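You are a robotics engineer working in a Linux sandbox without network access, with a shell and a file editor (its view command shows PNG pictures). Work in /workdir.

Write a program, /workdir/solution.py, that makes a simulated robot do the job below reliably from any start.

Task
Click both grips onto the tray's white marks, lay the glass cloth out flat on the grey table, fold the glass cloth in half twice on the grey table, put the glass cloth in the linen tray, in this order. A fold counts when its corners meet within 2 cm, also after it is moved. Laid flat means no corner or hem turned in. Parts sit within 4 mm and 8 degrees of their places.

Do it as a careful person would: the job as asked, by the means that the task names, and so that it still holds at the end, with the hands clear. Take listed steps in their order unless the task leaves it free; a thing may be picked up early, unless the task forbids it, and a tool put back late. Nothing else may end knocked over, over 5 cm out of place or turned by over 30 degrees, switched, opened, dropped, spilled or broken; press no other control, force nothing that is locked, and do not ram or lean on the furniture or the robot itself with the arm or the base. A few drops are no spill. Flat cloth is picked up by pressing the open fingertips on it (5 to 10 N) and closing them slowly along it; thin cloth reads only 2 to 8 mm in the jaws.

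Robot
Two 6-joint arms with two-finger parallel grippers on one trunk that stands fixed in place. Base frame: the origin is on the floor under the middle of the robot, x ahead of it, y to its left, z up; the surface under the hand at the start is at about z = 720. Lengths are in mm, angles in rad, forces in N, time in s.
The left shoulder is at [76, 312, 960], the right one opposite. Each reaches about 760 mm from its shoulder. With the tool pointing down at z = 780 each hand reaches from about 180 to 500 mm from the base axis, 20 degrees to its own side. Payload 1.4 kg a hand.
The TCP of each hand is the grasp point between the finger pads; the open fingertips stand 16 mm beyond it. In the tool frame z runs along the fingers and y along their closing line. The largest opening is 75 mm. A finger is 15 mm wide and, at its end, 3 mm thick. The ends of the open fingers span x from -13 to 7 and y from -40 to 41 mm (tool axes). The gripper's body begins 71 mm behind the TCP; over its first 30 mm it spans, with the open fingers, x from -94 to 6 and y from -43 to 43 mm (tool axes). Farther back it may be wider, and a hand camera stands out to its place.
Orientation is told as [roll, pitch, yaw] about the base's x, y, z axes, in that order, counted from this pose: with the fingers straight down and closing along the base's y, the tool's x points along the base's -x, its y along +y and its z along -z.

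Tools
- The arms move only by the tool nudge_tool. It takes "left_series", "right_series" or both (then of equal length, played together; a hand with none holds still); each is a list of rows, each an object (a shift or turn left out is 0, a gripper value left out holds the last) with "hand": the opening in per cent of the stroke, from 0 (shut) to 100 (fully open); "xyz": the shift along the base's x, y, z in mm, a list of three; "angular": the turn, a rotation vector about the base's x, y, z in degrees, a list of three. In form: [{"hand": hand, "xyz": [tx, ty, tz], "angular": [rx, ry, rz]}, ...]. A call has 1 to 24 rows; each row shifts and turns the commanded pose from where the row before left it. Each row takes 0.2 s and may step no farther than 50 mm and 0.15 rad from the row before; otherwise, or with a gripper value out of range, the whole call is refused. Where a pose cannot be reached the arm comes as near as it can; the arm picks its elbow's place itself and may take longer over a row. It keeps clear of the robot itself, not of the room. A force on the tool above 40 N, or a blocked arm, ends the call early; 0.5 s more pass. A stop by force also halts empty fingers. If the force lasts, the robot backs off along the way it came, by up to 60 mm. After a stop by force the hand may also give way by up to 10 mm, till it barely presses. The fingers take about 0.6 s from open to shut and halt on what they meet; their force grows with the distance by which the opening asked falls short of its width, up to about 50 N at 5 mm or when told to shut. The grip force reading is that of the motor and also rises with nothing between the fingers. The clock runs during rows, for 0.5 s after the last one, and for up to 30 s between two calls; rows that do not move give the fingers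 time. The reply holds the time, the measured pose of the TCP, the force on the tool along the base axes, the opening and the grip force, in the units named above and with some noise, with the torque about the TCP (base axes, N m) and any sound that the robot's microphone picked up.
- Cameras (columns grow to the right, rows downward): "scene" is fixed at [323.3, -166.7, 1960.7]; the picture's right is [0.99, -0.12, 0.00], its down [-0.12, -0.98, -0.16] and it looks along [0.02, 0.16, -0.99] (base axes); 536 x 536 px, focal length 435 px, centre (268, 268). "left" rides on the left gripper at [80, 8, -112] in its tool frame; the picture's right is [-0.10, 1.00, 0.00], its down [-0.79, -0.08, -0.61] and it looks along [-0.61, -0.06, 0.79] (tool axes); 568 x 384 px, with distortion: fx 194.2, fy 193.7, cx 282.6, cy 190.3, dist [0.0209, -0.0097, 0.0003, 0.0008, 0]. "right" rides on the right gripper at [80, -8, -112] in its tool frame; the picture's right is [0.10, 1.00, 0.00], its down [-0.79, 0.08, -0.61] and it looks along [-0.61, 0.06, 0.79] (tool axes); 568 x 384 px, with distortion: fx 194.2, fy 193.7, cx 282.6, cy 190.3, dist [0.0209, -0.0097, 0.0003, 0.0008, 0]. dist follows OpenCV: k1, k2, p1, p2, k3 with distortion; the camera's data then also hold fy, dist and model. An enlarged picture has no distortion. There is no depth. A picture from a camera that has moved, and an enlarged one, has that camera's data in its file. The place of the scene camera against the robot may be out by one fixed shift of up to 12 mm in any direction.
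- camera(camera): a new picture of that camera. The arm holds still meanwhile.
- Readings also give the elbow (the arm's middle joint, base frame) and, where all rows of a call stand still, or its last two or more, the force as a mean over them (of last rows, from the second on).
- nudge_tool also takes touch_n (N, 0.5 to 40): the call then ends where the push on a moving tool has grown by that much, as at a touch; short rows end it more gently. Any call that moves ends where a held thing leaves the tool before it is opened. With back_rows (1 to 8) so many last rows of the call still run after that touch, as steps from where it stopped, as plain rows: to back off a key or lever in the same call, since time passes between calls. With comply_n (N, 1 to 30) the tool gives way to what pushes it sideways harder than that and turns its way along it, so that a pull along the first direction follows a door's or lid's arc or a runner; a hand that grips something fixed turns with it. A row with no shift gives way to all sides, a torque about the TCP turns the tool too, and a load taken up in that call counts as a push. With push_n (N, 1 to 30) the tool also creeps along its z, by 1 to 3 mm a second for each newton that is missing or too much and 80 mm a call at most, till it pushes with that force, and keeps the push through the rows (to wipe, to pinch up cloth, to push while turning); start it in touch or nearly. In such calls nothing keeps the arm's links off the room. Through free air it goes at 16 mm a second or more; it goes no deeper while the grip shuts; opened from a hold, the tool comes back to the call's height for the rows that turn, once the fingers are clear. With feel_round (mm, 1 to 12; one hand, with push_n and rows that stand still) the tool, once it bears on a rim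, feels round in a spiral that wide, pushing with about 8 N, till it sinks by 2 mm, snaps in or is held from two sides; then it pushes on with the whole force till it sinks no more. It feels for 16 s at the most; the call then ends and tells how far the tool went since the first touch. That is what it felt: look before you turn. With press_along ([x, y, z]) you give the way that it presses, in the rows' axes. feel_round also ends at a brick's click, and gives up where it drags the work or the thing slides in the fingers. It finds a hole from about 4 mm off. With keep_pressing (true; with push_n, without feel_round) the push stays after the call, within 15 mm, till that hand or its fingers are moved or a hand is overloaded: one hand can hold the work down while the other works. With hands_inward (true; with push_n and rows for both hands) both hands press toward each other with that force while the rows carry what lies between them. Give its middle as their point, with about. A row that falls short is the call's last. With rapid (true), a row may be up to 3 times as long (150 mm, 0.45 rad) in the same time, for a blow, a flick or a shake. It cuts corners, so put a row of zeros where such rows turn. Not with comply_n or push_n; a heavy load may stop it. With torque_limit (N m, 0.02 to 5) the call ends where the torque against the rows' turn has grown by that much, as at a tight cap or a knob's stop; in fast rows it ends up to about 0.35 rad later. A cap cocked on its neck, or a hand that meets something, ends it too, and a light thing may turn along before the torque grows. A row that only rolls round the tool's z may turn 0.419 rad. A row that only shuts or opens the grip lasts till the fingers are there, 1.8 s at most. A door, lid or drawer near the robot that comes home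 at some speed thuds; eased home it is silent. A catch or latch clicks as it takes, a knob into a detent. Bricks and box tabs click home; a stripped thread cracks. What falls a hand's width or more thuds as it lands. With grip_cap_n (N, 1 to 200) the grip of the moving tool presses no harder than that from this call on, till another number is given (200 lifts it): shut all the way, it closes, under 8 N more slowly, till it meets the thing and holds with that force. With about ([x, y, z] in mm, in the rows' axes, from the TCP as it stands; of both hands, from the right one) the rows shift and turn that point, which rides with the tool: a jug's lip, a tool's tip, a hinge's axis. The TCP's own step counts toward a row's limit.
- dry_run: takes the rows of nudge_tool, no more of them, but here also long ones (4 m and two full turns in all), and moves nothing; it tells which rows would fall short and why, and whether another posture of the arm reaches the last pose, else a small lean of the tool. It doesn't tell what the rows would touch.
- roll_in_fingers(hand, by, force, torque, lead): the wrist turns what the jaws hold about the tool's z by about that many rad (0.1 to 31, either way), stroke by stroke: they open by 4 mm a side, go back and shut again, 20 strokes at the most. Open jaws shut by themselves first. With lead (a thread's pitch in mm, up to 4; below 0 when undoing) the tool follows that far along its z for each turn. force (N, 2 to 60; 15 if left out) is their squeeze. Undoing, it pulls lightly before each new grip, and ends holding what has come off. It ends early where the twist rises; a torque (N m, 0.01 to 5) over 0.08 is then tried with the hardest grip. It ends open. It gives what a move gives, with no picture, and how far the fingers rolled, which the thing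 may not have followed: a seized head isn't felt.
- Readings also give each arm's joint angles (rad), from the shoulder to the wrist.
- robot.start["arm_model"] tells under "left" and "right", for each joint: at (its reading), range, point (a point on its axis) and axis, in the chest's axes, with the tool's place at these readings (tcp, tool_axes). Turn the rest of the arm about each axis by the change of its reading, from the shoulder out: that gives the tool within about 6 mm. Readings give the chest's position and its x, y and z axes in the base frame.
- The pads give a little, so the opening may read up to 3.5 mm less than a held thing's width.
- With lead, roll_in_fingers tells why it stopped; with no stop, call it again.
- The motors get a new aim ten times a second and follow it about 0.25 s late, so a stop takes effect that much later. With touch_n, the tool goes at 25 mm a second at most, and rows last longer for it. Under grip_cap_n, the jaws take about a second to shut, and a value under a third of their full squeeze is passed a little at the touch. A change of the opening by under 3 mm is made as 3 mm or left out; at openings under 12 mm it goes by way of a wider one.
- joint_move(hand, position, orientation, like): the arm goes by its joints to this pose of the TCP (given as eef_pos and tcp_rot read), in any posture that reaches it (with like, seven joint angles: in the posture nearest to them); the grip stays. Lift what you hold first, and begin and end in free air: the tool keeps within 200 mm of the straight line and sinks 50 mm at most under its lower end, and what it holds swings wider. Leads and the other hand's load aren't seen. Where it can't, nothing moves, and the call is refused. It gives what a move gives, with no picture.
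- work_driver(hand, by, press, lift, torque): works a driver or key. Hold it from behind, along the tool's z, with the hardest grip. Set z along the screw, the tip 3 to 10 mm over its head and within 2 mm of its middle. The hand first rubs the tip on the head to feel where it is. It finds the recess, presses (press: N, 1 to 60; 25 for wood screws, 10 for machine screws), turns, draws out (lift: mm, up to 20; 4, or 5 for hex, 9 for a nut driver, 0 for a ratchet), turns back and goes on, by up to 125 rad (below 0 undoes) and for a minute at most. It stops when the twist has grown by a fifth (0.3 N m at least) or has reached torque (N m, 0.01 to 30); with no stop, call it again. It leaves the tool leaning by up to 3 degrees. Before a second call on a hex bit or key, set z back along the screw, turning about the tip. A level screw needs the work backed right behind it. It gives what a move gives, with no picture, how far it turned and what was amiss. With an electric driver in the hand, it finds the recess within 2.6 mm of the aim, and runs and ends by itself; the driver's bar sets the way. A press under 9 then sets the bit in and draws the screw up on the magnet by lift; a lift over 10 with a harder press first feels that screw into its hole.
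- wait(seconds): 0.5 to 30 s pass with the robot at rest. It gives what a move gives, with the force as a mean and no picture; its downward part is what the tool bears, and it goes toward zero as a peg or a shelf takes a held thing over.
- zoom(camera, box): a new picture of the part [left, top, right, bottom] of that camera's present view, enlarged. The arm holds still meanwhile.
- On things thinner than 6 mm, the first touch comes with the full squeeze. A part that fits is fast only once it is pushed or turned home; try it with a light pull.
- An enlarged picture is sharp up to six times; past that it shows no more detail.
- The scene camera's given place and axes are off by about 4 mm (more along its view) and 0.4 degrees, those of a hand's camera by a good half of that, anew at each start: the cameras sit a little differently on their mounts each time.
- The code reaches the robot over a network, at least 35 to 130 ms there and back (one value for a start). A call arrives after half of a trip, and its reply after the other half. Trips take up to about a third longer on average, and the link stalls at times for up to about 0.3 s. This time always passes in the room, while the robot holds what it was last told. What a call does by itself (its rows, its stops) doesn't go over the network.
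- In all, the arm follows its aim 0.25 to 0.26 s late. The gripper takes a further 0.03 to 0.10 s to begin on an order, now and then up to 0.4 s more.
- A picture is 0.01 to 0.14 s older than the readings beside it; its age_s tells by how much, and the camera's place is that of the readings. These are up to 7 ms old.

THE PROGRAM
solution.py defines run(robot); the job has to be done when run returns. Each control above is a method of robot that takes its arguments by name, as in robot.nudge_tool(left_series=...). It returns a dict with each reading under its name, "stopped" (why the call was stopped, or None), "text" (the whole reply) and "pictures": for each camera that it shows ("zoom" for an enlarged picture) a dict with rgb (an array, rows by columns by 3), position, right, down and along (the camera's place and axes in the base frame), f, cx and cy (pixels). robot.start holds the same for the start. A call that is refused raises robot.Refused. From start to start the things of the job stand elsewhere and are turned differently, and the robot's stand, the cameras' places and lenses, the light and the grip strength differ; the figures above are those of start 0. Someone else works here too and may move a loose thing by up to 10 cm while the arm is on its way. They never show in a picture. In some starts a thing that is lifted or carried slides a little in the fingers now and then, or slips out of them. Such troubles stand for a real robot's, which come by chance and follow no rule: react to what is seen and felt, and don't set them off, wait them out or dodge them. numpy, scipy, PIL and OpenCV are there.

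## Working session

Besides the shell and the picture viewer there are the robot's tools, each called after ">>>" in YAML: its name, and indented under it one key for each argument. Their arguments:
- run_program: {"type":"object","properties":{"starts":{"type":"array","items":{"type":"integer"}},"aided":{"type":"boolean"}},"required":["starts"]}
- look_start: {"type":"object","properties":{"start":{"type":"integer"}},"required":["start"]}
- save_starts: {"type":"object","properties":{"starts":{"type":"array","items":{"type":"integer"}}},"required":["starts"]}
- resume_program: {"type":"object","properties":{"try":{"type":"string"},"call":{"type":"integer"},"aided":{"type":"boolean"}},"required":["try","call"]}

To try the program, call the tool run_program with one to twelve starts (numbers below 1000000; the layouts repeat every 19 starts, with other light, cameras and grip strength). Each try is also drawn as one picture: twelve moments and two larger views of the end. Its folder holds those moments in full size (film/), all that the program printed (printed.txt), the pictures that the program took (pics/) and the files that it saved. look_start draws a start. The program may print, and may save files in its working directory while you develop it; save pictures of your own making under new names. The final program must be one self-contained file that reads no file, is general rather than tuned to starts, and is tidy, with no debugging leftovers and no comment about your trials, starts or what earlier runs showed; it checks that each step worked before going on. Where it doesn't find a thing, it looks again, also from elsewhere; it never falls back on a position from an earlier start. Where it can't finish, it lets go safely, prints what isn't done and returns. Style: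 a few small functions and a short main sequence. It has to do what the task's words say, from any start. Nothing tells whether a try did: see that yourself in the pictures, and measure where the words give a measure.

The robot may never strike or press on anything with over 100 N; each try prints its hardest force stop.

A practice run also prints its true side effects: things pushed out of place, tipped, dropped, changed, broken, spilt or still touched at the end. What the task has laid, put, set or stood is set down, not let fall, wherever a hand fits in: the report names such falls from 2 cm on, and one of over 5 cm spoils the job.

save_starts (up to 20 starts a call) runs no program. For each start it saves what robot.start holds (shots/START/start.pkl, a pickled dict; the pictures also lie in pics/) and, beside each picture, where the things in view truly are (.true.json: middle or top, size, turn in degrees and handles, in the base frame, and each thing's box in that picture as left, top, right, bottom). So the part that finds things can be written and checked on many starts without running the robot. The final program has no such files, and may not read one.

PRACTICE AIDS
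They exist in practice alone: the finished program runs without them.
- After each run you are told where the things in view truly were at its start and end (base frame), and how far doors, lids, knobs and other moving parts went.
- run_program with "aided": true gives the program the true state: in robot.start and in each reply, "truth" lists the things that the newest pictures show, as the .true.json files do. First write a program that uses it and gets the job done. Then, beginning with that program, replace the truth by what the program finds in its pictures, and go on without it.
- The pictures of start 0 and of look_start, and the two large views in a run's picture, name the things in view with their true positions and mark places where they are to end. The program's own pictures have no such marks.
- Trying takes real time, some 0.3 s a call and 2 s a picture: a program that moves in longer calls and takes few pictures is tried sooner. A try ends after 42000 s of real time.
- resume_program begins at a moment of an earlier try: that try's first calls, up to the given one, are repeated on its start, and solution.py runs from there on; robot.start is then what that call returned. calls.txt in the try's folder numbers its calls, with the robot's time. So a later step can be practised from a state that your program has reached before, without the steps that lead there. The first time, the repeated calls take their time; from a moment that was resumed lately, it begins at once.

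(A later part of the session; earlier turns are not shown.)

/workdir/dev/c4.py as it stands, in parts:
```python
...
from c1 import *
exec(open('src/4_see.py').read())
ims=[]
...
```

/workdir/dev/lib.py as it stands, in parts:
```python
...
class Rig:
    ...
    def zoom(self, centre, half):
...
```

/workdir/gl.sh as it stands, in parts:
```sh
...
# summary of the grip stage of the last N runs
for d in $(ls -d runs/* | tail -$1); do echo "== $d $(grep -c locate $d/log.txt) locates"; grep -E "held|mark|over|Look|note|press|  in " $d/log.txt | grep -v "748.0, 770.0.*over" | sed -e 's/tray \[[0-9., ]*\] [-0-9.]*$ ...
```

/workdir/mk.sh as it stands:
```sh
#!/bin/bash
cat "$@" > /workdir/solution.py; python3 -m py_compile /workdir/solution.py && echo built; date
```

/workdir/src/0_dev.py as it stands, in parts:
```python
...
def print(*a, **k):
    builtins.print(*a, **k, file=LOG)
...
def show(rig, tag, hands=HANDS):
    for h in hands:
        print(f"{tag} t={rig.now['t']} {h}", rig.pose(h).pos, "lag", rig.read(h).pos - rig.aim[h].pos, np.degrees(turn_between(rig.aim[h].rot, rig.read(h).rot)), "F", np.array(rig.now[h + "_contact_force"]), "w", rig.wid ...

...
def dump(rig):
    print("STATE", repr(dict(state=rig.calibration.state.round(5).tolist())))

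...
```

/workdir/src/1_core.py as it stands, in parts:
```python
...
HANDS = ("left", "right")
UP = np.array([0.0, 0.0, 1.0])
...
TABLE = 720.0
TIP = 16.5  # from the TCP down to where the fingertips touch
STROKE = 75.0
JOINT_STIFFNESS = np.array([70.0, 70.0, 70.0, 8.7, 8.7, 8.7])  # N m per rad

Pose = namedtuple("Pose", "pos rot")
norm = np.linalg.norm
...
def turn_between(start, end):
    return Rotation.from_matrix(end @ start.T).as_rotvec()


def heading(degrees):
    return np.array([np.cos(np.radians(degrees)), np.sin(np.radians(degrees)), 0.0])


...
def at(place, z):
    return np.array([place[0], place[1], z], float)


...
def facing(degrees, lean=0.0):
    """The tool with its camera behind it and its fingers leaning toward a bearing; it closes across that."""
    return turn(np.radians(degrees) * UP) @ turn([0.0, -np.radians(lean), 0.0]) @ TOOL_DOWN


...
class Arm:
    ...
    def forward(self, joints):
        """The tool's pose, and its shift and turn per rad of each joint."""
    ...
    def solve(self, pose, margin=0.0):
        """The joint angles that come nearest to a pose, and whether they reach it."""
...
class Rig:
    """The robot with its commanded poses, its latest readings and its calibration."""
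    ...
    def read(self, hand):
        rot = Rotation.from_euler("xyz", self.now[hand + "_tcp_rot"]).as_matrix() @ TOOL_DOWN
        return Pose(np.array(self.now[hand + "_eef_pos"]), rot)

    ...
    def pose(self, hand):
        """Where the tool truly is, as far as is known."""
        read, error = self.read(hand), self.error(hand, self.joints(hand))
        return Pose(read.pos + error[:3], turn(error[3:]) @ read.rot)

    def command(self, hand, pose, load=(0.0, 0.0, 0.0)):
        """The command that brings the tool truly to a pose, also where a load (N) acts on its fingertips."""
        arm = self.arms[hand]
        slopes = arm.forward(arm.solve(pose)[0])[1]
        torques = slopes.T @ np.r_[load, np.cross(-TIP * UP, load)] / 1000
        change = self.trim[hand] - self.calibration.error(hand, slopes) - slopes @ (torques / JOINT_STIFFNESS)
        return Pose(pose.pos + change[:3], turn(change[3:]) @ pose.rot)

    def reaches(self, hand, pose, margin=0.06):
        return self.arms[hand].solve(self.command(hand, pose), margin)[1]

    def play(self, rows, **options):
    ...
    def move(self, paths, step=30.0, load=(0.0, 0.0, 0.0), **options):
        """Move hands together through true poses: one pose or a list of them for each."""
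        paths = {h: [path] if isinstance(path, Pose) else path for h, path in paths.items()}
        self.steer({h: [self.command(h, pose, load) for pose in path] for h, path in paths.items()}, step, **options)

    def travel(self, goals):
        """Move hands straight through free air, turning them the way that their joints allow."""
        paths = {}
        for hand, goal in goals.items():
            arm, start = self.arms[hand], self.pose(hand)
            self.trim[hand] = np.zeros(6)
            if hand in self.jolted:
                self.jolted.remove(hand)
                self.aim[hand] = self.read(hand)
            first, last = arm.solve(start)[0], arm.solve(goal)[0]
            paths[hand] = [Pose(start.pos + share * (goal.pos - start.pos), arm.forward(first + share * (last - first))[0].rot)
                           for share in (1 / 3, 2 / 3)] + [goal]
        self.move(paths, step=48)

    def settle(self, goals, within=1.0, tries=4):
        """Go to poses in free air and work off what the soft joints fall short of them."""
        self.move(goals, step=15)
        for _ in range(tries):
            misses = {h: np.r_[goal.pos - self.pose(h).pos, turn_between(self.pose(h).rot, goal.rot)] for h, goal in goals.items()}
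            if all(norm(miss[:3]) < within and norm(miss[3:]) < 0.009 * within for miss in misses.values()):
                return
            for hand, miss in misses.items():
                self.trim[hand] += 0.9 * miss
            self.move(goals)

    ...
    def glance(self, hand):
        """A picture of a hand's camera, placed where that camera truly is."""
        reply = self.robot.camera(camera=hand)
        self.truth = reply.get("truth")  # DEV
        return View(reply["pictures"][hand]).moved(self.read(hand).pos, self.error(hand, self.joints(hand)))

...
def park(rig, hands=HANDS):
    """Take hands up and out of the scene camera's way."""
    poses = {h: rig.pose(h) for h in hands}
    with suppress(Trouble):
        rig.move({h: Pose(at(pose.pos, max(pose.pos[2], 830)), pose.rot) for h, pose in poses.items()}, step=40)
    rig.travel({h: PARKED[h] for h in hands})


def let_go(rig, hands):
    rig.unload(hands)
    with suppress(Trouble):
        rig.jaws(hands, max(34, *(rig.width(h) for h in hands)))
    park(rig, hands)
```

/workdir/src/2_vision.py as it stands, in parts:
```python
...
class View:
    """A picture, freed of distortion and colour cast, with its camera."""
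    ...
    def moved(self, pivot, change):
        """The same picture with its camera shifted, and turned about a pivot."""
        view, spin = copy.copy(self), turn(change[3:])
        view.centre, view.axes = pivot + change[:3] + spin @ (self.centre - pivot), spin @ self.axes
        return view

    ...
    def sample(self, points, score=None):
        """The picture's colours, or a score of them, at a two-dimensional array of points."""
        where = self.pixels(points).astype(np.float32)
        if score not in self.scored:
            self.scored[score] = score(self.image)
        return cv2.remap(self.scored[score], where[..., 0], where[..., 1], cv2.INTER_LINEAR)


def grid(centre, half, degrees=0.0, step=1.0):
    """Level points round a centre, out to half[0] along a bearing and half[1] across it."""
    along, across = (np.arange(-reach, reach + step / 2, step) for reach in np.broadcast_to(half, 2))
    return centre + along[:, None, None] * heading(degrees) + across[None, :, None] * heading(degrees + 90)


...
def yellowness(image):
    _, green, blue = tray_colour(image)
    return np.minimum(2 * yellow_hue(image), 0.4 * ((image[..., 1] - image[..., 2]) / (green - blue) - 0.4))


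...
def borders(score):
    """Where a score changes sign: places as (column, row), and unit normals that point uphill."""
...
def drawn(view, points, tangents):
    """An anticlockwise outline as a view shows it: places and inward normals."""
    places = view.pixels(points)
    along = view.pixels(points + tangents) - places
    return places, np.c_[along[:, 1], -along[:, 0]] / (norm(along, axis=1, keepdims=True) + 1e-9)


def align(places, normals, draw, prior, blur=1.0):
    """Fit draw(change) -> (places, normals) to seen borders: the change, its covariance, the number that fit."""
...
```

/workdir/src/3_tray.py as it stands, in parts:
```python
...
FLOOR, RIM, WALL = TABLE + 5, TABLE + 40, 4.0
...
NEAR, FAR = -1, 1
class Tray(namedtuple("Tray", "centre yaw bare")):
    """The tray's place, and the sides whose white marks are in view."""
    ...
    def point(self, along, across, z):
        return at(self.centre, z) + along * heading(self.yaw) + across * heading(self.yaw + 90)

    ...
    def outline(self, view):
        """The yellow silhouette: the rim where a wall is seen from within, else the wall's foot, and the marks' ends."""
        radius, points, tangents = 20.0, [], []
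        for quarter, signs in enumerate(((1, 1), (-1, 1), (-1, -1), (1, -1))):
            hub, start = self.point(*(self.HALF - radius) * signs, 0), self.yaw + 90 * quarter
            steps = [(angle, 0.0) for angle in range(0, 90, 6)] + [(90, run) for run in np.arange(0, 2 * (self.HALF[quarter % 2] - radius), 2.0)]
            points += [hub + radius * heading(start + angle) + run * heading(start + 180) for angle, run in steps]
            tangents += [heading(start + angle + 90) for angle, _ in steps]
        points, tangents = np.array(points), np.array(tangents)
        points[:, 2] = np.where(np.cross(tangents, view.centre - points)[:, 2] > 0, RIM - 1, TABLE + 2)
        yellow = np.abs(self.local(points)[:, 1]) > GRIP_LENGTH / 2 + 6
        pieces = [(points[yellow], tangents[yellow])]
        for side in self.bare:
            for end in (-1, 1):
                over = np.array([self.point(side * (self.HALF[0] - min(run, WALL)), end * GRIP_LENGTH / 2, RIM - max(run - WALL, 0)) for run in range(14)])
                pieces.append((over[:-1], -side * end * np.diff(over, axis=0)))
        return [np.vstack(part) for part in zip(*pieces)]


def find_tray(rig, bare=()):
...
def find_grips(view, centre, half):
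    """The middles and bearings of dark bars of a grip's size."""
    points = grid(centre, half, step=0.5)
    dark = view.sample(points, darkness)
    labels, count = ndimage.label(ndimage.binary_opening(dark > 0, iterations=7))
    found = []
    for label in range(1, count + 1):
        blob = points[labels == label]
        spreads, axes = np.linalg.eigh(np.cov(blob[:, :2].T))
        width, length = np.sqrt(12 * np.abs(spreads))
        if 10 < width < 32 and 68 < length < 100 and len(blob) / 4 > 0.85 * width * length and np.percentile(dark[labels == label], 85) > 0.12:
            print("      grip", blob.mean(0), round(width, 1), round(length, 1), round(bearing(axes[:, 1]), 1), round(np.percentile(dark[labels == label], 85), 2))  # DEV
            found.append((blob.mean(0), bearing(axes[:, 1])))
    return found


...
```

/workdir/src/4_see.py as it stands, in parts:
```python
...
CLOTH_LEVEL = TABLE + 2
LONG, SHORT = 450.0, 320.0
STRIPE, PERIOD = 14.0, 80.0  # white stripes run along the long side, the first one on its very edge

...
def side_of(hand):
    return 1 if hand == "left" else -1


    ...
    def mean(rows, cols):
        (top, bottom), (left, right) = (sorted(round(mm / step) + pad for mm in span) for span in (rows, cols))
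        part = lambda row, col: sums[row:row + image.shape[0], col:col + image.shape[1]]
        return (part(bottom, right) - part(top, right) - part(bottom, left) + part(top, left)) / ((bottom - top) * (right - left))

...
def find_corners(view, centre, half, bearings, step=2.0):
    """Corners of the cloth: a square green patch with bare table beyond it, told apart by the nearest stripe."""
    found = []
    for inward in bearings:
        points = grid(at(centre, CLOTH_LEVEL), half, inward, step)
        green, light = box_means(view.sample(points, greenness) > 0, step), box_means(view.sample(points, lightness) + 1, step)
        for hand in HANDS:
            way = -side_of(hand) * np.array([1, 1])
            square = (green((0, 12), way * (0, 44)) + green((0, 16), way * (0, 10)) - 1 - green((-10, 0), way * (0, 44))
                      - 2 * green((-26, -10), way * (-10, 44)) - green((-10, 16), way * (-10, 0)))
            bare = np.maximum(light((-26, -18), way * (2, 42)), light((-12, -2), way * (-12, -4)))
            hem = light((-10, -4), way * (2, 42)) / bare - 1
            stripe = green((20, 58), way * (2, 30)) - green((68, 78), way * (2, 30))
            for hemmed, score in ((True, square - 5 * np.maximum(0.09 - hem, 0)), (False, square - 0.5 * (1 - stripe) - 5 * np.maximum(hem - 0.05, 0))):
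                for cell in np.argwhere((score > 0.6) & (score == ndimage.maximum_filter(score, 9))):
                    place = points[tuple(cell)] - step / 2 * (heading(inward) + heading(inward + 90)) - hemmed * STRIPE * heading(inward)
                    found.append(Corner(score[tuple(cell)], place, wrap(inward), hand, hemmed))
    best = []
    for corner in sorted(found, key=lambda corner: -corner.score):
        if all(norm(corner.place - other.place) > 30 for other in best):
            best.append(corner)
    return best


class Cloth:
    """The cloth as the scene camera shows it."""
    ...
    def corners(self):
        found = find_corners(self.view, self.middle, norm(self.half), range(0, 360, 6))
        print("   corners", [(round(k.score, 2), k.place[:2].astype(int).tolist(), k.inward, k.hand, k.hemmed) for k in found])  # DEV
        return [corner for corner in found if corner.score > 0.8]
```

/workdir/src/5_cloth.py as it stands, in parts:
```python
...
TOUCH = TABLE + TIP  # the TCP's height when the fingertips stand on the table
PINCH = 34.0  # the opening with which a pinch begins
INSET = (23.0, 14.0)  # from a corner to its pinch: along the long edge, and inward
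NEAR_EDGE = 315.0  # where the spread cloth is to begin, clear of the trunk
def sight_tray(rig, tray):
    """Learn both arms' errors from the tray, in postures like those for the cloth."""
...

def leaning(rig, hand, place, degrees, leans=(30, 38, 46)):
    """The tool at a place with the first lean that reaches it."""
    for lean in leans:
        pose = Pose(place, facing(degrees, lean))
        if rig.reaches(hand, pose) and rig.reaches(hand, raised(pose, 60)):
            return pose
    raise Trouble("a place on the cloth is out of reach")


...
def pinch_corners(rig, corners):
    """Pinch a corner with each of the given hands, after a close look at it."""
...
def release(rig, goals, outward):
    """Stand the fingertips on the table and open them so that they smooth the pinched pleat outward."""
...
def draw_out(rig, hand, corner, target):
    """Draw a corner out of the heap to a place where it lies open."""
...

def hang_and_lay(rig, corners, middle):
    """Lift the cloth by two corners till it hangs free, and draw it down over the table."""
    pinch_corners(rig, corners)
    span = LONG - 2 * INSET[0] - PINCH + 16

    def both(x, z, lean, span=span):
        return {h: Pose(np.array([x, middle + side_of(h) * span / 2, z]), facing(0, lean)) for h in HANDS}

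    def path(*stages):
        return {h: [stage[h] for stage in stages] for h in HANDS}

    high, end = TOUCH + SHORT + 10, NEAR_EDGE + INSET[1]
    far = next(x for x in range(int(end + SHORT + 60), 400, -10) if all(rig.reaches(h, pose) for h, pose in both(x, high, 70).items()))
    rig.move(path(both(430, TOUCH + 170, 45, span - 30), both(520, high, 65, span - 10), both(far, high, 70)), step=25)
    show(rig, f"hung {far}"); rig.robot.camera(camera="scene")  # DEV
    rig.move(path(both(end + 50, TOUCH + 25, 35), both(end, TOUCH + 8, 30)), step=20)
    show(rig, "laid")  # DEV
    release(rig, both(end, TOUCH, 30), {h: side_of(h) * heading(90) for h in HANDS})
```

View /workdir/m.png

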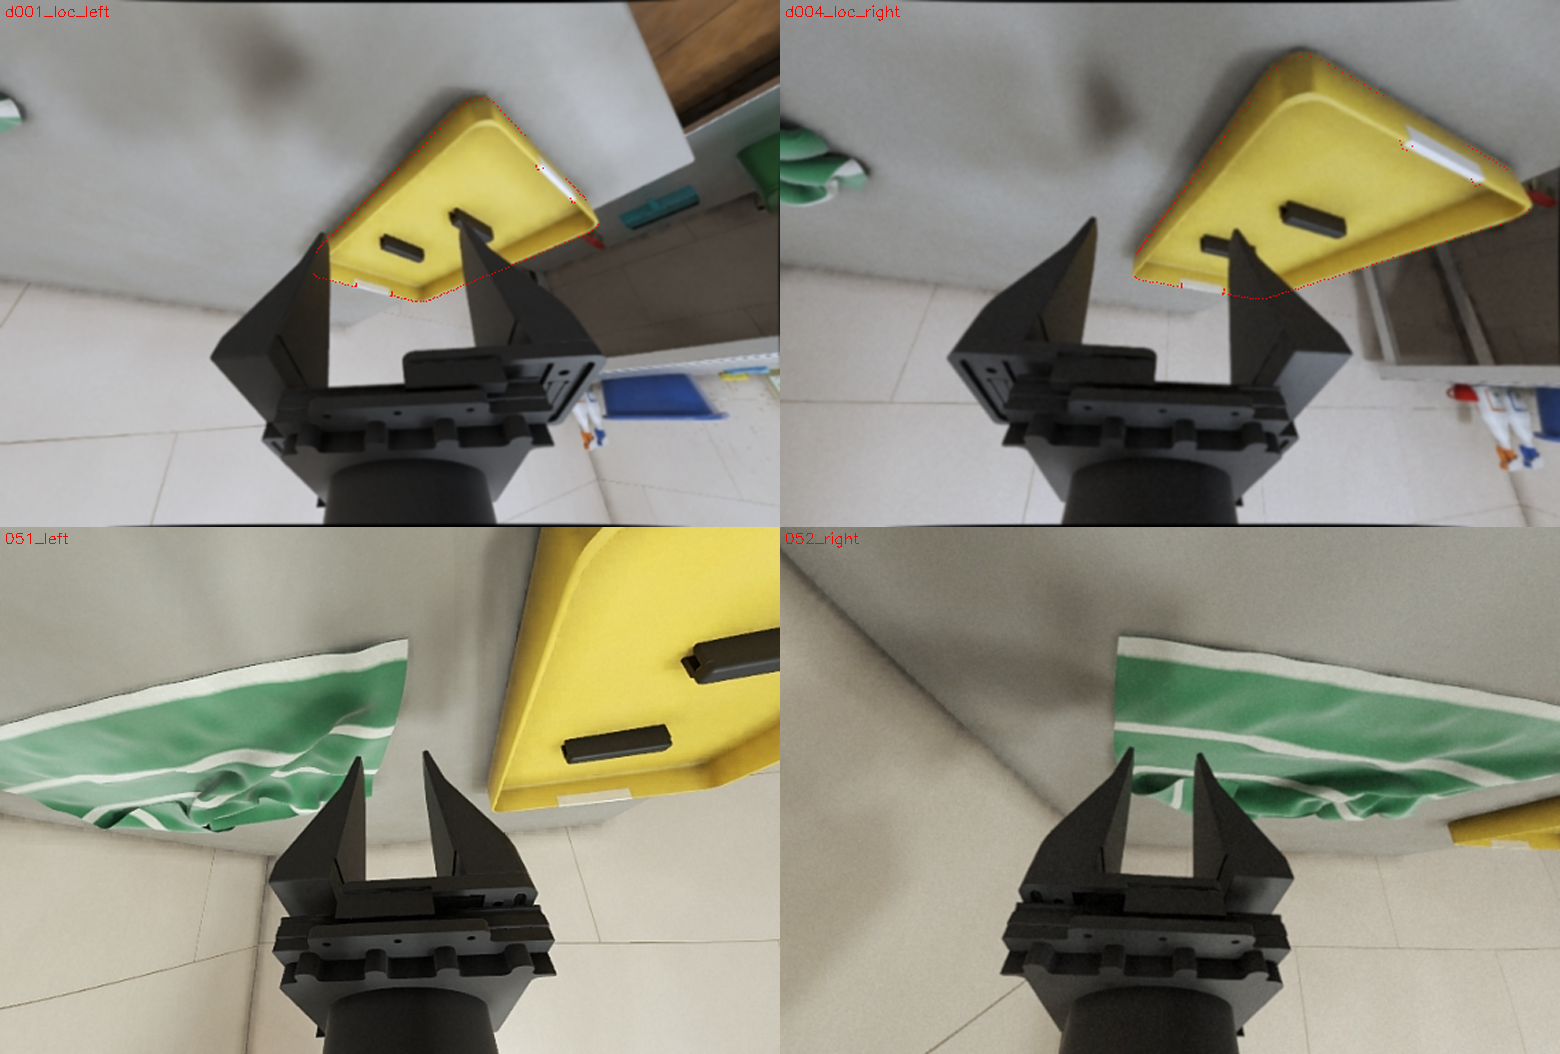

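```bash
cd /workdir; cat dev/c1.py | head -30; cat > dev/c5.py <<'E'
import json,glob,sys
src="".join(open("/workdir/src/"+f).read() for f in ("1_core.py","2_vision.py","3_tray.py"))
exec(src)
def loadpic(p):
    d=json.load(open(p+".json")); d["rgb"]=cv2.imread(p+".png")[:,:,::-1]; return d
trays={0:Tray(np.array([442.5,254.3]),-0.39,(-1,1)),9:Tray(np.array([498,220.8]),-2.04,(-1,1)),17:Tray(np.array([412.9,364.7]),-1.48,(-1,1))}
for s,tray in trays.items():
  for n in ("007_left","009_left","014_right","016_right"):
    v=View(loadpic(f"runs/019_start{s}/pics/{n}"))
    places,normals=borders(yellowness(v.image))
    keep=(places[:,1]<215)&((np.abs(places[:,0]-283)<30)|(np.abs(places[:,0]-283)>110)|(places[:,1]<150))
    out=[]
    for taper in (0,3,6,9):
        P,T=tray.outline(v); P=P.copy()
        foot=P[:,2]<TABLE+3
        P[foot]+=taper*np.cross(UP,T[foot])
        piv=v.centre+130*v.axes[:,2]
        prior=np.diag(np.r_[15,15,6,np.radians([3,3,3])]**2)
        ch,af,fit=align(places[keep],normals[keep],lambda c:drawn(v.moved(piv,c),P,T),prior)
        m,f=drawn(v.moved(piv,ch),P,T); far,near=cKDTree(np.c_[m,8*f]).query(np.c_[places[keep],8*normals[keep]])
        miss=((places[keep]-m[near])*f[near]).sum(1); ok=(far<7)&(abs(miss)<2)
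        out.append(f"{fit} {np.std(miss[ok]):.2f} {ch[:3].round(0)} {np.degrees(ch[3:]).round(1)}")
    print(s,n," | ".join(out))
E
python3 dev/c5.py
```

```text
import pickle,json,glob,sys
exec(open('src/1_core.py').read()+open('src/2_vision.py').read()+open('src/3_tray.py').read())
def loadpic(p):
    d=json.load(open(p[:-4]+'.json')); d['rgb']=cv2.imread(p)[:,:,::-1].copy(); return d
if __name__=='__main__':
  for i in range(39):
    S=pickle.load(open(f'shots/{i}/start.pkl','rb'))
    t=json.load(open(glob.glob(f'shots/{i}/pics/*scene*.true.json')[0]))['things']
    tr=[x for x in t if x['name']=='linen tray' and 'centre' in x][0]
    tray=Tray(np.array(tr['centre'][:2]),tr['yaw']+90)
    v=View(S['pictures']['scene'])
    c=v.colours(grid(at(tray.centre,725),(130,90),tray.yaw,2)).reshape(-1,3)
    floor=np.median(c,0); d=c[np.argsort(c.sum(1))[:int(len(c)*0.015)]].mean(0)
    tb=np.median(v.colours(grid(tray.point(260,-150,720),(40,40),0,2)).reshape(-1,3),0)
    r,g,b=floor
    print(i,floor.astype(int),d.astype(int),tb.astype(int),'y %.2f hue %.3f'%((g-b)/(g+b+20),(r-1.1*g)/(r+g+20)),'dark %.2f %.2f'%(d[:2].mean()/floor[:2].mean(),(d[:2].mean()-d[2])/(floor[:2].mean()-b)),'table %.2f'%(tb[:2].mean()/floor[:2].mean()))
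0 007_left 288 0.49 [-3. -8.  0.] [ 2.2  2.7 -3. ] | 286 0.53 [ 1. -4. -0.] [ 2.   2.8 -2.9] | 272 0.59 [ 4. -0. -0.] [ 1.7  2.8 -3. ] | 272 0.56 [ 7.  4. -1.] [ 1.5  2.7 -3. ]
0 009_left 517 0.70 [-5. -6. -2.] [ 2.7  2.4 -2.7] | 518 0.64 [-2. -2. -2.] [ 2.4  2.5 -2.9] | 510 0.61 [ 1.  1. -2.] [ 2.3  2.2 -2.9] | 490 0.71 [ 4.  5. -2.] [ 1.9  2.  -3.1]
0 014_right 226 0.56 [  3. -19.  -2.] [-2.7 -0.9  0.7] | 220 0.47 [  7. -15.  -2.] [-2.9 -0.8  1. ] | 207 0.55 [  9. -11.  -3.] [-3.1 -1.1  0.8] | 200 0.55 [11. -7. -3.] [-3.4 -1.5  0.6]
0 016_right 466 0.57 [  2. -18.  -3.] [-3.1 -1.2  0.4] | 475 0.54 [  6. -15.  -3.] [-3.2 -1.1  0.5] | 466 0.55 [  9. -11.  -4.] [-3.3 -1.1  0.4] | 445 0.57 [12. -8. -5.] [-3.4 -1.1  0.4]
9 007_left 221 0.50 [-9. -4. -1.] [-0.7  1.   1. ] | 211 0.67 [-6. -1. -0.] [-1.   0.7  0.9] | 208 0.58 [-3.  3. -0.] [-1.4  0.8  0.8] | 211 0.52 [-1.  7. -1.] [-1.6  0.7  0.8]
9 009_left 523 0.57 [-13.  -3.  -0.] [-1.1  1.3  0.4] | 517 0.54 [-9.  1. -1.] [-1.1  1.3  0.3] | 504 0.50 [-6.  4. -2.] [-1.2  1.2  0.3] | 487 0.52 [-2.  8. -3.] [-1.3  1.2  0.3]
9 014_right 201 0.49 [ -7. -10.  -2.] [-2.9  1.1  0.9] | 194 0.58 [-5. -7. -2.] [-3.   0.8  0.9] | 185 0.58 [-2. -4. -2.] [-3.2  0.7  0.7] | 176 0.56 [ 1.  0. -2.] [-3.4  0.5  0.7]
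9 016_right 461 0.48 [ -6. -11.  -2.] [-3.4  1.2  0.7] | 458 0.49 [-3. -7. -3.] [-3.5  1.3  0.7] | 438 0.47 [ 1. -4. -4.] [-3.6  1.2  0.6] | 426 0.46 [ 4. -0. -5.] [-3.7  1.2  0.6]
17 007_left 312 0.51 [ 11. -27.  -0.] [-3.2 -4.7  3.6] | 321 0.52 [ 15. -23.  -1.] [-3.4 -4.5  3.8] | 308 0.52 [ 14. -19.  -0.] [-3.7 -4.5  3.7] | 326 0.60 [ 12. -15.   0.] [-4.  -4.8  3.4]
17 009_left 402 0.69 [ -8. -22.   3.] [-3.8 -4.7  2.8] | 382 0.66 [ -8. -18.   5.] [-4.5 -4.9  2.3] | 352 0.71 [ -6. -15.   5.] [-4.7 -5.   2. ] | 333 0.63 [ -4. -12.   3.] [-4.7 -5.1  1.5]
17 014_right 335 0.52 [  9. -13.   0.] [ 1.7 -0.8 -0.9] | 342 0.53 [  9. -10.   1.] [ 1.4 -0.9 -1. ] | 355 0.54 [ 8. -6.  1.] [ 1.1 -1.  -1. ] | 373 0.51 [ 8. -2.  0.] [ 0.9 -1.3 -1. ]
17 016_right 433 0.49 [ -6. -12.   2.] [ 0.6 -0.9 -1.3] | 447 0.48 [-3. -9.  1.] [ 0.6 -1.  -1.4] | 442 0.48 [-1. -5. -0.] [ 0.6 -1.1 -1.6] | 430 0.53 [ 1. -2. -1.] [ 0.6 -1.2 -1.8]
```

```bash
cd /workdir; cat > dev/c6.py <<'E'
import json,glob,sys
exec("".join(open("/workdir/src/"+f).read() for f in ("1_core.py","2_vision.py","3_tray.py")))
def loadpic(p):
    d=json.load(open(p)); d["rgb"]=cv2.imread(p[:-5]+".png")[:,:,::-1]; return d
for r in sorted(glob.glob("runs/01[89]_*")):
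    f=sorted(glob.glob(r+"/pics/*zoom.json"))[1]
    v=View(loadpic(f))
    l=[x for x in open(r+"/log.txt") if x.startswith("   tray")][0]
    c=np.array(l[l.index("[")+1:l.index("]")].split(),float); yaw=float(l[l.index("]")+1:].split()[0])
    pl,nm=borders(yellowness(v.image))
    out=[]
    tray=Tray(c,yaw,())
    P,T=tray.outline(v); P=P.copy(); P[:,2]=RIM-1
    m,fr=drawn(v,P,T); far,near=cKDTree(np.c_[m,20*fr]).query(np.c_[pl,20*nm])
    miss=-((pl-m[near])*fr[near]).sum(1)*1200/v.focal[0]
    for a in (0,90,180,270):
        sel=(T[near]@heading(yaw+a+90)>0.999)&(far<25)
        outside=-(np.cross(T[near][sel],v.centre-P[near][sel])[:,2]).mean()
        out.append(f"{a}: out {outside*37/1200:5.1f} seen {np.median(miss[sel]):5.1f}")
    print(r[5:]," | ".join(out))
E
python3 dev/c6.py
```

```text
018_start13 0: out  -1.2 seen  -0.1 | 90: out -10.6 seen  -1.1 | 180: out  -9.0 seen  -2.4 | 270: out   2.9 seen   1.3
018_start24 0: out  -8.8 seen  -0.1 | 90: out -20.1 seen  -0.1 | 180: out  -1.4 seen  -0.0 | 270: out  12.4 seen   9.0
018_start31 0: out -10.5 seen  -0.1 | 90: out -14.5 seen  -0.2 | 180: out   0.4 seen   0.2 | 270: out   6.8 seen   5.0
018_start33 0: out -14.1 seen  -3.6 | 90: out -12.4 seen  -0.3 | 180: out   3.9 seen   3.3 | 270: out   4.7 seen   1.6
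018_start36 0: out   4.6 seen   4.7 | 90: out  -3.5 seen  -0.3 | 180: out -14.8 seen  -9.4 | 270: out  -4.2 seen  -1.3
018_start9 0: out  -0.7 seen   0.0 | 90: out  -6.1 seen   0.4 | 180: out  -9.5 seen   1.9 | 270: out  -1.6 seen   1.5
019_start0 0: out  -8.7 seen  -0.9 | 90: out -16.9 seen  -0.3 | 180: out  -1.5 seen  -0.8 | 270: out   9.2 seen   5.4
019_start17 0: out  -5.8 seen   0.4 | 90: out -11.9 seen  -0.1 | 180: out  -4.3 seen   0.6 | 270: out   4.2 seen   3.5
019_start9 0: out  -0.7 seen   0.0 | 90: out  -6.1 seen   0.4 | 180: out  -9.5 seen   1.9 | 270: out  -1.6 seen   1.5
```

```bash
cd /workdir; cat > dev/c7.py <<'E'
import json,glob,sys
exec("".join(open("/workdir/src/"+f).read() for f in ("1_core.py","2_vision.py")))
def loadpic(p):
    d=json.load(open(p)); d["rgb"]=cv2.imread(p[:-5]+".png")[:,:,::-1]; return d
v=View(loadpic("runs/019_start9/pics/075_zoom.json"))
for y in (-390,-350,-250,-150):
    P=grid(np.array([490,y,722.]),(200,3),0,0.25)
    g=v.sample(P,greenness).mean(1); l=v.sample(P,lightness).mean(1); x=P[:,0,0]
    e=x[:-1][np.diff(g>0.02)]
    k=np.argmax(l>(l[:40].mean()+l[(x>e[0]-9)&(x<e[0]-5)].mean())/2)
    print(y,x[k],e,np.diff(e))
E
python3 dev/c7.py; grep -o '"glass cloth".\{0,600\}' shots/0/pics/*scene*.true.json | head -2; python3 - <<'E'
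import json,glob
t=json.load(open(glob.glob('/workdir/shots/0/pics/*scene*.true.json')[0]))
print([x for x in t['things'] if x['name']=='glass cloth'])
E
```

```text
-390 319.5 [331.  400.  415.  485.8 500.  570.  584.8 653.8] [69.  15.  70.8 14.2 70.  14.8 69. ]
-350 320.5 [334.2 403.8 418.8 489.2 503.5 572.  586.8 656.8] [69.5 15.  70.5 14.2 68.5 14.8 70. ]
-250 330.5 [343.5 412.  426.8 496.  509.8 575.8 590.5 659.8] [68.5 14.8 69.2 13.8 66.  14.8 69.2]
-150 338.5 [351.2 418.5 433.2 501.8 509.  575.5 590.2 659. ] [67.2 14.8 68.5  7.2 66.5 14.8 68.8]
"glass cloth", "centre": [489.0, -268.0, 738.0], "corners": [[434.0, -154.0, 721.0], [325.0, -360.0, 722.0], [486.0, -425.0, 748.0], [576.0, -178.0, 721.0]], "top_z": 784.0, "own_corners": [[434.0, -154.0, 721.0], [576.0, -178.0, 721.0], [482.0, -300.0, 743.0], [325.0, -360.0, 722.0]], "lies_open": 0.3, "box": [278, 325, 371, 433]}, {"name": "grey table", "top": [597.0, -61.0, 720.0], "size": [950.0, 780.0], "yaw": -90.0}, {"name": "linen tray", "top": [442.0, 261.0, 725.0], "size": [322.0, 242.0], "yaw": 0.0}]}
[{'name': 'glass cloth', 'centre': [489.0, -268.0, 738.0], 'corners': [[434.0, -154.0, 721.0], [325.0, -360.0, 722.0], [486.0, -425.0, 748.0], [576.0, -178.0, 721.0]], 'top_z': 784.0, 'own_corners': [[434.0, -154.0, 721.0], [576.0, -178.0, 721.0], [482.0, -300.0, 743.0], [325.0, -360.0, 722.0]], 'lies_open': 0.3, 'box': [278, 325, 371, 433]}]
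```

```bash
cd /workdir
python3 - <<'E'
import re
p='src/3_tray.py'; s=open(p).read()
s=s.replace("RIM - 1, TABLE + 2)","RIM - 1, TABLE + 9)").replace("else the wall's foot, and","else the wall's shaded foot, and")
open(p,'w').write(s)
p='src/4_see.py'; s=open(p).read()
s=s.replace("LONG, SHORT = 450.0, 320.0","LONG, SHORT = 492.0, 338.0").replace("14.0, 80.0","14.0, 84.5").replace("green((68, 78), way * (2, 30))","green((72, 82), way * (2, 30))")
s=s.replace("        return [corner for corner in found if corner.score > 0.8]\n","        return found\n")
open(p,'w').write(s)
p='src/1_core.py'; s=open(p).read()
old=s[s.index("    def travel(self, goals):"):s.index("    def settle(")]
new='''    def travel(self, goals):
        """Move hands through free air the way that their joints turn, rising or sinking evenly."""
        paths = {}
        for hand, goal in goals.items():
            arm, start = self.arms[hand], self.pose(hand)
            self.trim[hand] = np.zeros(6)
            if hand in self.jolted:
                self.jolted.remove(hand)
                self.aim[hand] = self.read(hand)
            first, last = arm.solve(start)[0], arm.solve(goal)[0]
            between = {share: arm.forward(first + share * (last - first))[0] for share in (0.25, 0.5, 0.75)}
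            paths[hand] = [Pose(at(pose.pos, start.pos[2] + share * (goal.pos - start.pos)[2]), pose.rot) for share, pose in between.items()] + [goal]
        self.move(paths, step=48)

'''
s=s.replace(old,new)
open(p,'w').write(s)
E
cat > dev/k2.py <<'E'

def run(robot):
    rig = Rig(robot)
    park(rig)
    for hand in ("right",):
        arm = rig.arms[hand]
        for z in (740, 850):
            for y in (-400, -260, -100, 40):
                for deg in (-30, 0, 30):
                    out = []
                    for lean in (0, 15, 30, 45):
                        for x in range(400, 150, -20):
                            goal = Pose(np.array([x, y, z], float), facing(deg, lean))
                            mid = Pose(np.array([420, y, 850.0]), facing(deg, lean))
                            rows = [{"xyz": (b.pos - a.pos).tolist(), "angular": np.degrees(turn_between(a.rot, b.rot)).tolist()} for a, b in ((rig.aim[hand], mid), (mid, goal))]
                            text = robot.dry_run(right_series=rows)["text"]
                            if "row 2" in text and x < 380:
                                break
                        j = arm.solve(goal)[0]
                        out.append(f"{lean}: x{x} {'body' if 'body' in text else 'other'} j {j[:4].round(2).tolist()}")
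                    print(z, y, deg, " | ".join(out))
    print(text); print(arm.low, arm.high, arm.points)
E
sed -i 's/for deg in (-30, 0, 30)/for deg in (-30, 20)/; s/for lean in (0, 15, 30, 45)/for lean in (15, 30, 45)/; s/range(400, 150, -20)/range(360, 150, -25)/' dev/k2.py
./mk.sh src/1_core.py src/0_dev.py src/2_vision.py dev/k2.py
```

```text
built
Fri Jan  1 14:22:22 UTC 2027
```

>>> run_program:
  starts: [0]

```text
start 0: the program ran to its end; ended at 39 s after 293 calls; force stops 0; side effects: none; picture: runs/020_start0/film.png
truly, at the start (base frame, mm): linen tray middle [442.0, 261.0, 740.0], turned -90.0 degrees; tray grip middle [393.0, 281.0, 736.0], turned -90.0 degrees; tray grip middle [492.0, 241.0, 736.0], turned -90.0 degrees; glass cloth middle [489.0, -268.0, 738.0], its own corners [[434.0, -154.0, 721.0], [576.0, -178.0, 721.0], [482.0, -300.0, 743.0], [325.0, -360.0, 722.0]], 30% lying open; grey table top [597.0, -61.0, 720.0], turned -90.0 degrees; linen tray top [442.0, 261.0, 725.0], turned 0.0 degrees
truly, at the end (base frame, mm): linen tray middle [442.0, 261.0, 740.0], turned -90.0 degrees; tray grip middle [393.0, 281.0, 736.0], turned -90.0 degrees; tray grip middle [492.0, 241.0, 736.0], turned -90.0 degrees; glass cloth middle [489.0, -268.0, 738.0], its own corners [[434.0, -154.0, 721.0], [576.0, -178.0, 721.0], [482.0, -300.0, 743.0], [325.0, -360.0, 722.0]], 30% lying open; grey table top [597.0, -61.0, 720.0], turned -90.0 degrees; linen tray top [442.0, 261.0, 725.0], turned 0.0 degrees
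```

```bash
cd /workdir; cut -c1-200 runs/020_start0/log.txt
```

```text
740 -400 -30 15: x260 body j [-0.46, 0.3, 2.65, -0.07] | 30: x285 body j [-0.39, 0.29, 2.81, -0.48] | 45: x285 body j [-0.36, 0.51, 3.03, -1.18]
740 -400 20 15: x260 body j [-0.47, 0.31, 2.62, 0.03] | 30: x235 body j [-0.72, 0.22, 2.85, -0.2] | 45: x235 body j [-0.94, 0.33, 2.91, -0.37]
740 -260 -30 15: x260 body j [0.2, 0.26, 2.71, -0.02] | 30: x285 body j [0.32, 0.27, 2.79, -0.28] | 45: x285 body j [0.51, 0.37, 2.92, -0.63]
740 -260 20 15: x260 body j [0.2, 0.25, 2.73, -0.1] | 30: x285 body j [0.13, 0.26, 2.88, -0.51] | 45: x285 body j [0.07, 0.54, 3.05, -1.26]
740 -100 -30 15: x260 body j [0.79, 0.46, 2.33, 0.28] | 30: x285 body j [0.87, 0.5, 2.31, 0.23] | 45: x285 body j [1.02, 0.56, 2.31, 0.24]
740 -100 20 15: x260 body j [0.79, 0.44, 2.39, 0.07] | 30: x285 body j [0.79, 0.41, 2.56, -0.31] | 45: x285 body j [0.87, 0.48, 2.77, -0.82]
740 40 -30 15: x260 body j [1.04, 0.77, 1.76, 0.62] | 30: x285 body j [1.1, 0.82, 1.67, 0.68] | 45: x285 body j [1.2, 0.91, 1.59, 0.79]
740 40 20 15: x260 body j [1.04, 0.73, 1.84, 0.37] | 30: x285 body j [1.06, 0.66, 2.03, 0.04] | 45: x285 body j [1.14, 0.65, 2.24, -0.36]
850 -400 -30 15: x210 body j [-0.59, -0.32, 2.61, 0.59] | 30: x210 body j [-0.61, -0.63, 2.82, 0.43] | 45: x235 body j [-0.52, -0.82, 2.99, 0.19]
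850 -400 20 15: x160 body j [-0.79, -0.47, 2.69, 0.81] | 30: x185 body j [-0.95, -0.46, 2.71, 0.74] | 45: x185 body j [-1.24, -0.37, 2.74, 0.8]
850 -260 -30 15: x185 body j [0.31, -0.55, 2.73, 0.79] | 30: x185 body j [0.63, -0.71, 2.81, 0.81] | 45: x210 body j [0.84, -0.62, 2.85, 0.7]
850 -260 20 15: x235 body j [0.22, -0.32, 2.61, 0.59] | 30: x235 body j [0.18, -0.63, 2.82, 0.44] | 45: x235 body j [0.11, -1.02, 3.02, 0.38]
850 -100 -30 15: x185 body j [1.01, -0.01, 2.35, 0.79] | 30: x185 body j [1.2, 0.04, 2.33, 0.86] | 45: x185 body j [1.37, 0.18, 2.27, 1.0]
850 -100 20 15: x185 body j [1.01, -0.06, 2.41, 0.59] | 30: x185 body j [1.15, -0.23, 2.59, 0.4] | 45: x185 body j [1.32, -0.33, 2.76, 0.2]
850 40 -30 15: x185 body j [1.22, 0.45, 1.78, 0.96] | 30: x185 body j [1.34, 0.53, 1.69, 1.09] | 45: x185 body j [1.44, 0.66, 1.56, 1.29]
850 40 20 15: x160 body j [1.29, 0.37, 1.89, 0.72] | 30: x185 body j [1.32, 0.28, 2.05, 0.49] | 45: x185 body j [1.43, 0.23, 2.23, 0.25]
right hand would fall short: row 2 (row 2: the arm would meet the robot's body; short by 12.0 mm and 0.0 rad; no clear posture reaches the last pose from here)
[-2.6 -1.5  0.  -1.5  0.  -2.1] [3.  2.1 3.1 1.5 3.1 2.1] [[  60.  -300.   919. ]
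 [  77.2 -289.7  959.9]
 [ 137.1 -254.1 1214.5]
 [ 353.7 -125.  1216.8]
 [ 387.8 -104.7 1142.9]
 [ 353.9 -124.8 1107.5]]
```

```bash
cd /workdir
python3 - <<'E'
p='src/1_core.py'; s=open(p).read()
s=s.replace('''        return self.arms[hand].solve(self.command(hand, pose), margin)[1]
''','''        goal = self.command(hand, pose)
        return (goal.pos + goal.rot @ CAMERA)[0] > TRUNK and self.arms[hand].solve(goal, margin)[1]
''')
s=s.replace('''STROKE = 75.0
''','''STROKE = 75.0
CAMERA = np.array([94.0, 0.0, -112.0])  # the part of a hand that stands out farthest, in tool axes
TRUNK = 162.0  # how far ahead it has to stay to clear the robot
''')
open(p,'w').write(s)
p='src/5_cloth.py'; s=open(p).read()
s=s.replace("leans=(30, 38, 46)","leans=(25, 32, 39, 46, 15, 5)")
s=s[:s.index("def hang_and_lay")]+'''def pair(x, middle, span, z, rots):
    return {h: Pose(np.array([x, middle + side_of(h) * span / 2, z]), rots[h]) for h in HANDS}


def through(*stages):
    return {h: [stage[h] for stage in stages] for h in stages[0]}


def tighten(rig, stage, span, most):
    """Draw the hands apart till the cloth holds them back; gives the span that keeps it just taut."""
    for span in np.arange(span + 12, most, 12):
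        rig.move(stage(span), step=10)
        reached = (rig.pose("left").pos - rig.pose("right").pos)[1]
        print("   span", span, round(reached, 1), rig.now["left_contact_force"], rig.now["right_contact_force"])  # DEV
        if span - reached > 14:
            break
    return reached + 5


def hang_and_lay(rig, corners, middle):
    """Lift the cloth by two corners till it hangs free, and draw it down over the table."""
    pinch_corners(rig, corners)

    def both(x, z, lean, span):
        return pair(x, middle, span, z, dict.fromkeys(HANDS, facing(0, lean)))

    high, end, span = TOUCH + SHORT, NEAR_EDGE + INSET[1], LONG - 2 * INSET[0] - PINCH - 30
    far = next(x for x in range(int(end + SHORT + 60), 400, -10) if all(rig.reaches(h, pose) for h, pose in both(x, high, 70, span).items()))
    rig.move(through(both(430, TOUCH + 170, 45, span - 20), both(520, high, 65, span), both(far, high, 70, span)), step=25)
    span = tighten(rig, lambda span: both(far, high, 70, span), span, LONG - 20)
    show(rig, f"hung {far}"); rig.robot.camera(camera="scene")  # DEV
    rig.move(through(both(end + 50, TOUCH + 25, 35, span), both(end, TOUCH + 8, 25, span)), step=20)
    show(rig, "laid"); rig.glance("left"); rig.glance("right")  # DEV
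    release(rig, both(end, TOUCH, 25, span), {h: side_of(h) * heading(90) for h in HANDS})
'''
open(p,'w').write(s)
E
cat > dev/s2.py <<'E'

def spread_once(rig, middle):
    cs = Cloth(rig).corners()
    hang_and_lay(rig, {h: [c for c in cs if c.hand == h and c.hemmed][0] for h in HANDS}, middle)

def run(robot):
    rig = Rig(robot)
    park(rig)
    tray = find_tray(rig, (NEAR, FAR))
    sight_tray(rig, tray)
    middle = min(0, tray.point(0, -125, 0)[1] - 295)
    try:
        cs = Cloth(rig).corners()
        draw_out(rig, "right", [c for c in cs if c.hand == "left"][0], (380, min(middle + 190, 80)))
        spread_once(rig, middle)
    except (Trouble, IndexError) as t:
        builtins.print("FAILED", t)
        let_go(rig, HANDS)
    Cloth(rig).corners()
    dump(rig)
E
sed -i 's/(round(k.score, 2), /(round(float(k.score), 2), /; s/k.inward, k.hand/int(k.inward), k.hand/' src/4_see.py src/5_cloth.py
./mk.sh src/1_core.py src/0_dev.py src/2_vision.py src/3_tray.py src/4_see.py src/5_cloth.py dev/s2.py
```

```text
built
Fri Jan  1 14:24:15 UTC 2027
```

>>> run_program:
  starts: [0,9,17]
  aided: true

```text
start 0: the program ran to its end; ended at 77 s after 53 calls; force stops 0; side effects: none; picture: runs/021_start0/film.png
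truly, at the start (base frame, mm): linen tray middle [442.0, 261.0, 740.0], turned -90.0 degrees; tray grip middle [393.0, 281.0, 736.0], turned -90.0 degrees; tray grip middle [492.0, 241.0, 736.0], turned -90.0 degrees; glass cloth middle [489.0, -268.0, 738.0], its own corners [[434.0, -154.0, 721.0], [576.0, -178.0, 721.0], [482.0, -300.0, 743.0], [325.0, -360.0, 722.0]], 30% lying open; grey table top [597.0, -61.0, 720.0], turned -90.0 degrees; linen tray top [442.0, 261.0, 725.0], turned 0.0 degrees
truly, at the end (base frame, mm): linen tray middle [458.0, 316.0, 740.0], turned -95.0 degrees; tray grip middle [410.0, 340.0, 736.0], turned -95.0 degrees; tray grip middle [506.0, 292.0, 736.0], turned -95.0 degrees; glass cloth middle [458.0, -181.0, 728.0], its own corners [[354.0, 93.0, 721.0], [583.0, -81.0, 722.0], [490.0, -266.0, 722.0], [294.0, -369.0, 722.0]], 65% lying open; grey table top [597.0, -61.0, 720.0], turned -90.0 degrees; linen tray top [458.0, 316.0, 725.0], turned -5.0 degrees
FAILED a place is out of reach

start 9: the program ran to its end; ended at 79 s after 51 calls; force stops 0; side effects: none; picture: runs/021_start9/film.png
truly, at the start (base frame, mm): linen tray middle [505.0, 218.0, 740.0], turned -92.0 degrees; tray grip middle [456.0, 240.0, 736.0], turned -92.0 degrees; tray grip middle [555.0, 196.0, 736.0], turned -92.0 degrees; glass cloth middle [539.0, -318.0, 738.0], its own corners [[484.0, -204.0, 721.0], [626.0, -228.0, 721.0], [532.0, -350.0, 743.0], [375.0, -410.0, 722.0]], 30% lying open; grey table top [647.0, -111.0, 720.0], turned -90.0 degrees; linen tray top [505.0, 218.0, 725.0], turned -2.0 degrees
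truly, at the end (base frame, mm): linen tray middle [505.0, 218.0, 740.0], turned -92.0 degrees; tray grip middle [456.0, 240.0, 736.0], turned -92.0 degrees; tray grip middle [555.0, 196.0, 736.0], turned -92.0 degrees; glass cloth middle [498.0, -239.0, 728.0], its own corners [[374.0, -4.0, 732.0], [619.0, -136.0, 721.0], [534.0, -315.0, 723.0], [356.0, -456.0, 722.0]], 61% lying open; grey table top [647.0, -111.0, 720.0], turned -90.0 degrees; linen tray top [505.0, 218.0, 725.0], turned -2.0 degrees
FAILED the corner is no longer there

start 17: the program ran to its end; ended at 72 s after 51 calls; force stops 0; side effects: none; picture: runs/021_start17/film.png
truly, at the start (base frame, mm): linen tray middle [397.0, 372.0, 740.0], turned -91.0 degrees; tray grip middle [348.0, 393.0, 736.0], turned -91.0 degrees; tray grip middle [447.0, 351.0, 736.0], turned -91.0 degrees; glass cloth middle [439.0, -168.0, 738.0], its own corners [[384.0, -54.0, 721.0], [526.0, -78.0, 721.0], [432.0, -200.0, 743.0], [275.0, -260.0, 722.0]], 30% lying open; grey table top [547.0, 39.0, 720.0], turned -90.0 degrees; linen tray top [397.0, 372.0, 725.0], turned -1.0 degrees
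truly, at the end (base frame, mm): linen tray middle [397.0, 372.0, 740.0], turned -91.0 degrees; tray grip middle [348.0, 393.0, 736.0], turned -91.0 degrees; tray grip middle [447.0, 351.0, 736.0], turned -91.0 degrees; glass cloth middle [427.0, -89.0, 733.0], its own corners [[356.0, 130.0, 721.0], [473.0, 52.0, 721.0], [442.0, -167.0, 722.0], [270.0, -267.0, 722.0]], 45% lying open; grey table top [547.0, 39.0, 720.0], turned -90.0 degrees; linen tray top [397.0, 372.0, 725.0], turned -1.0 degrees
FAILED a place is out of reach
```

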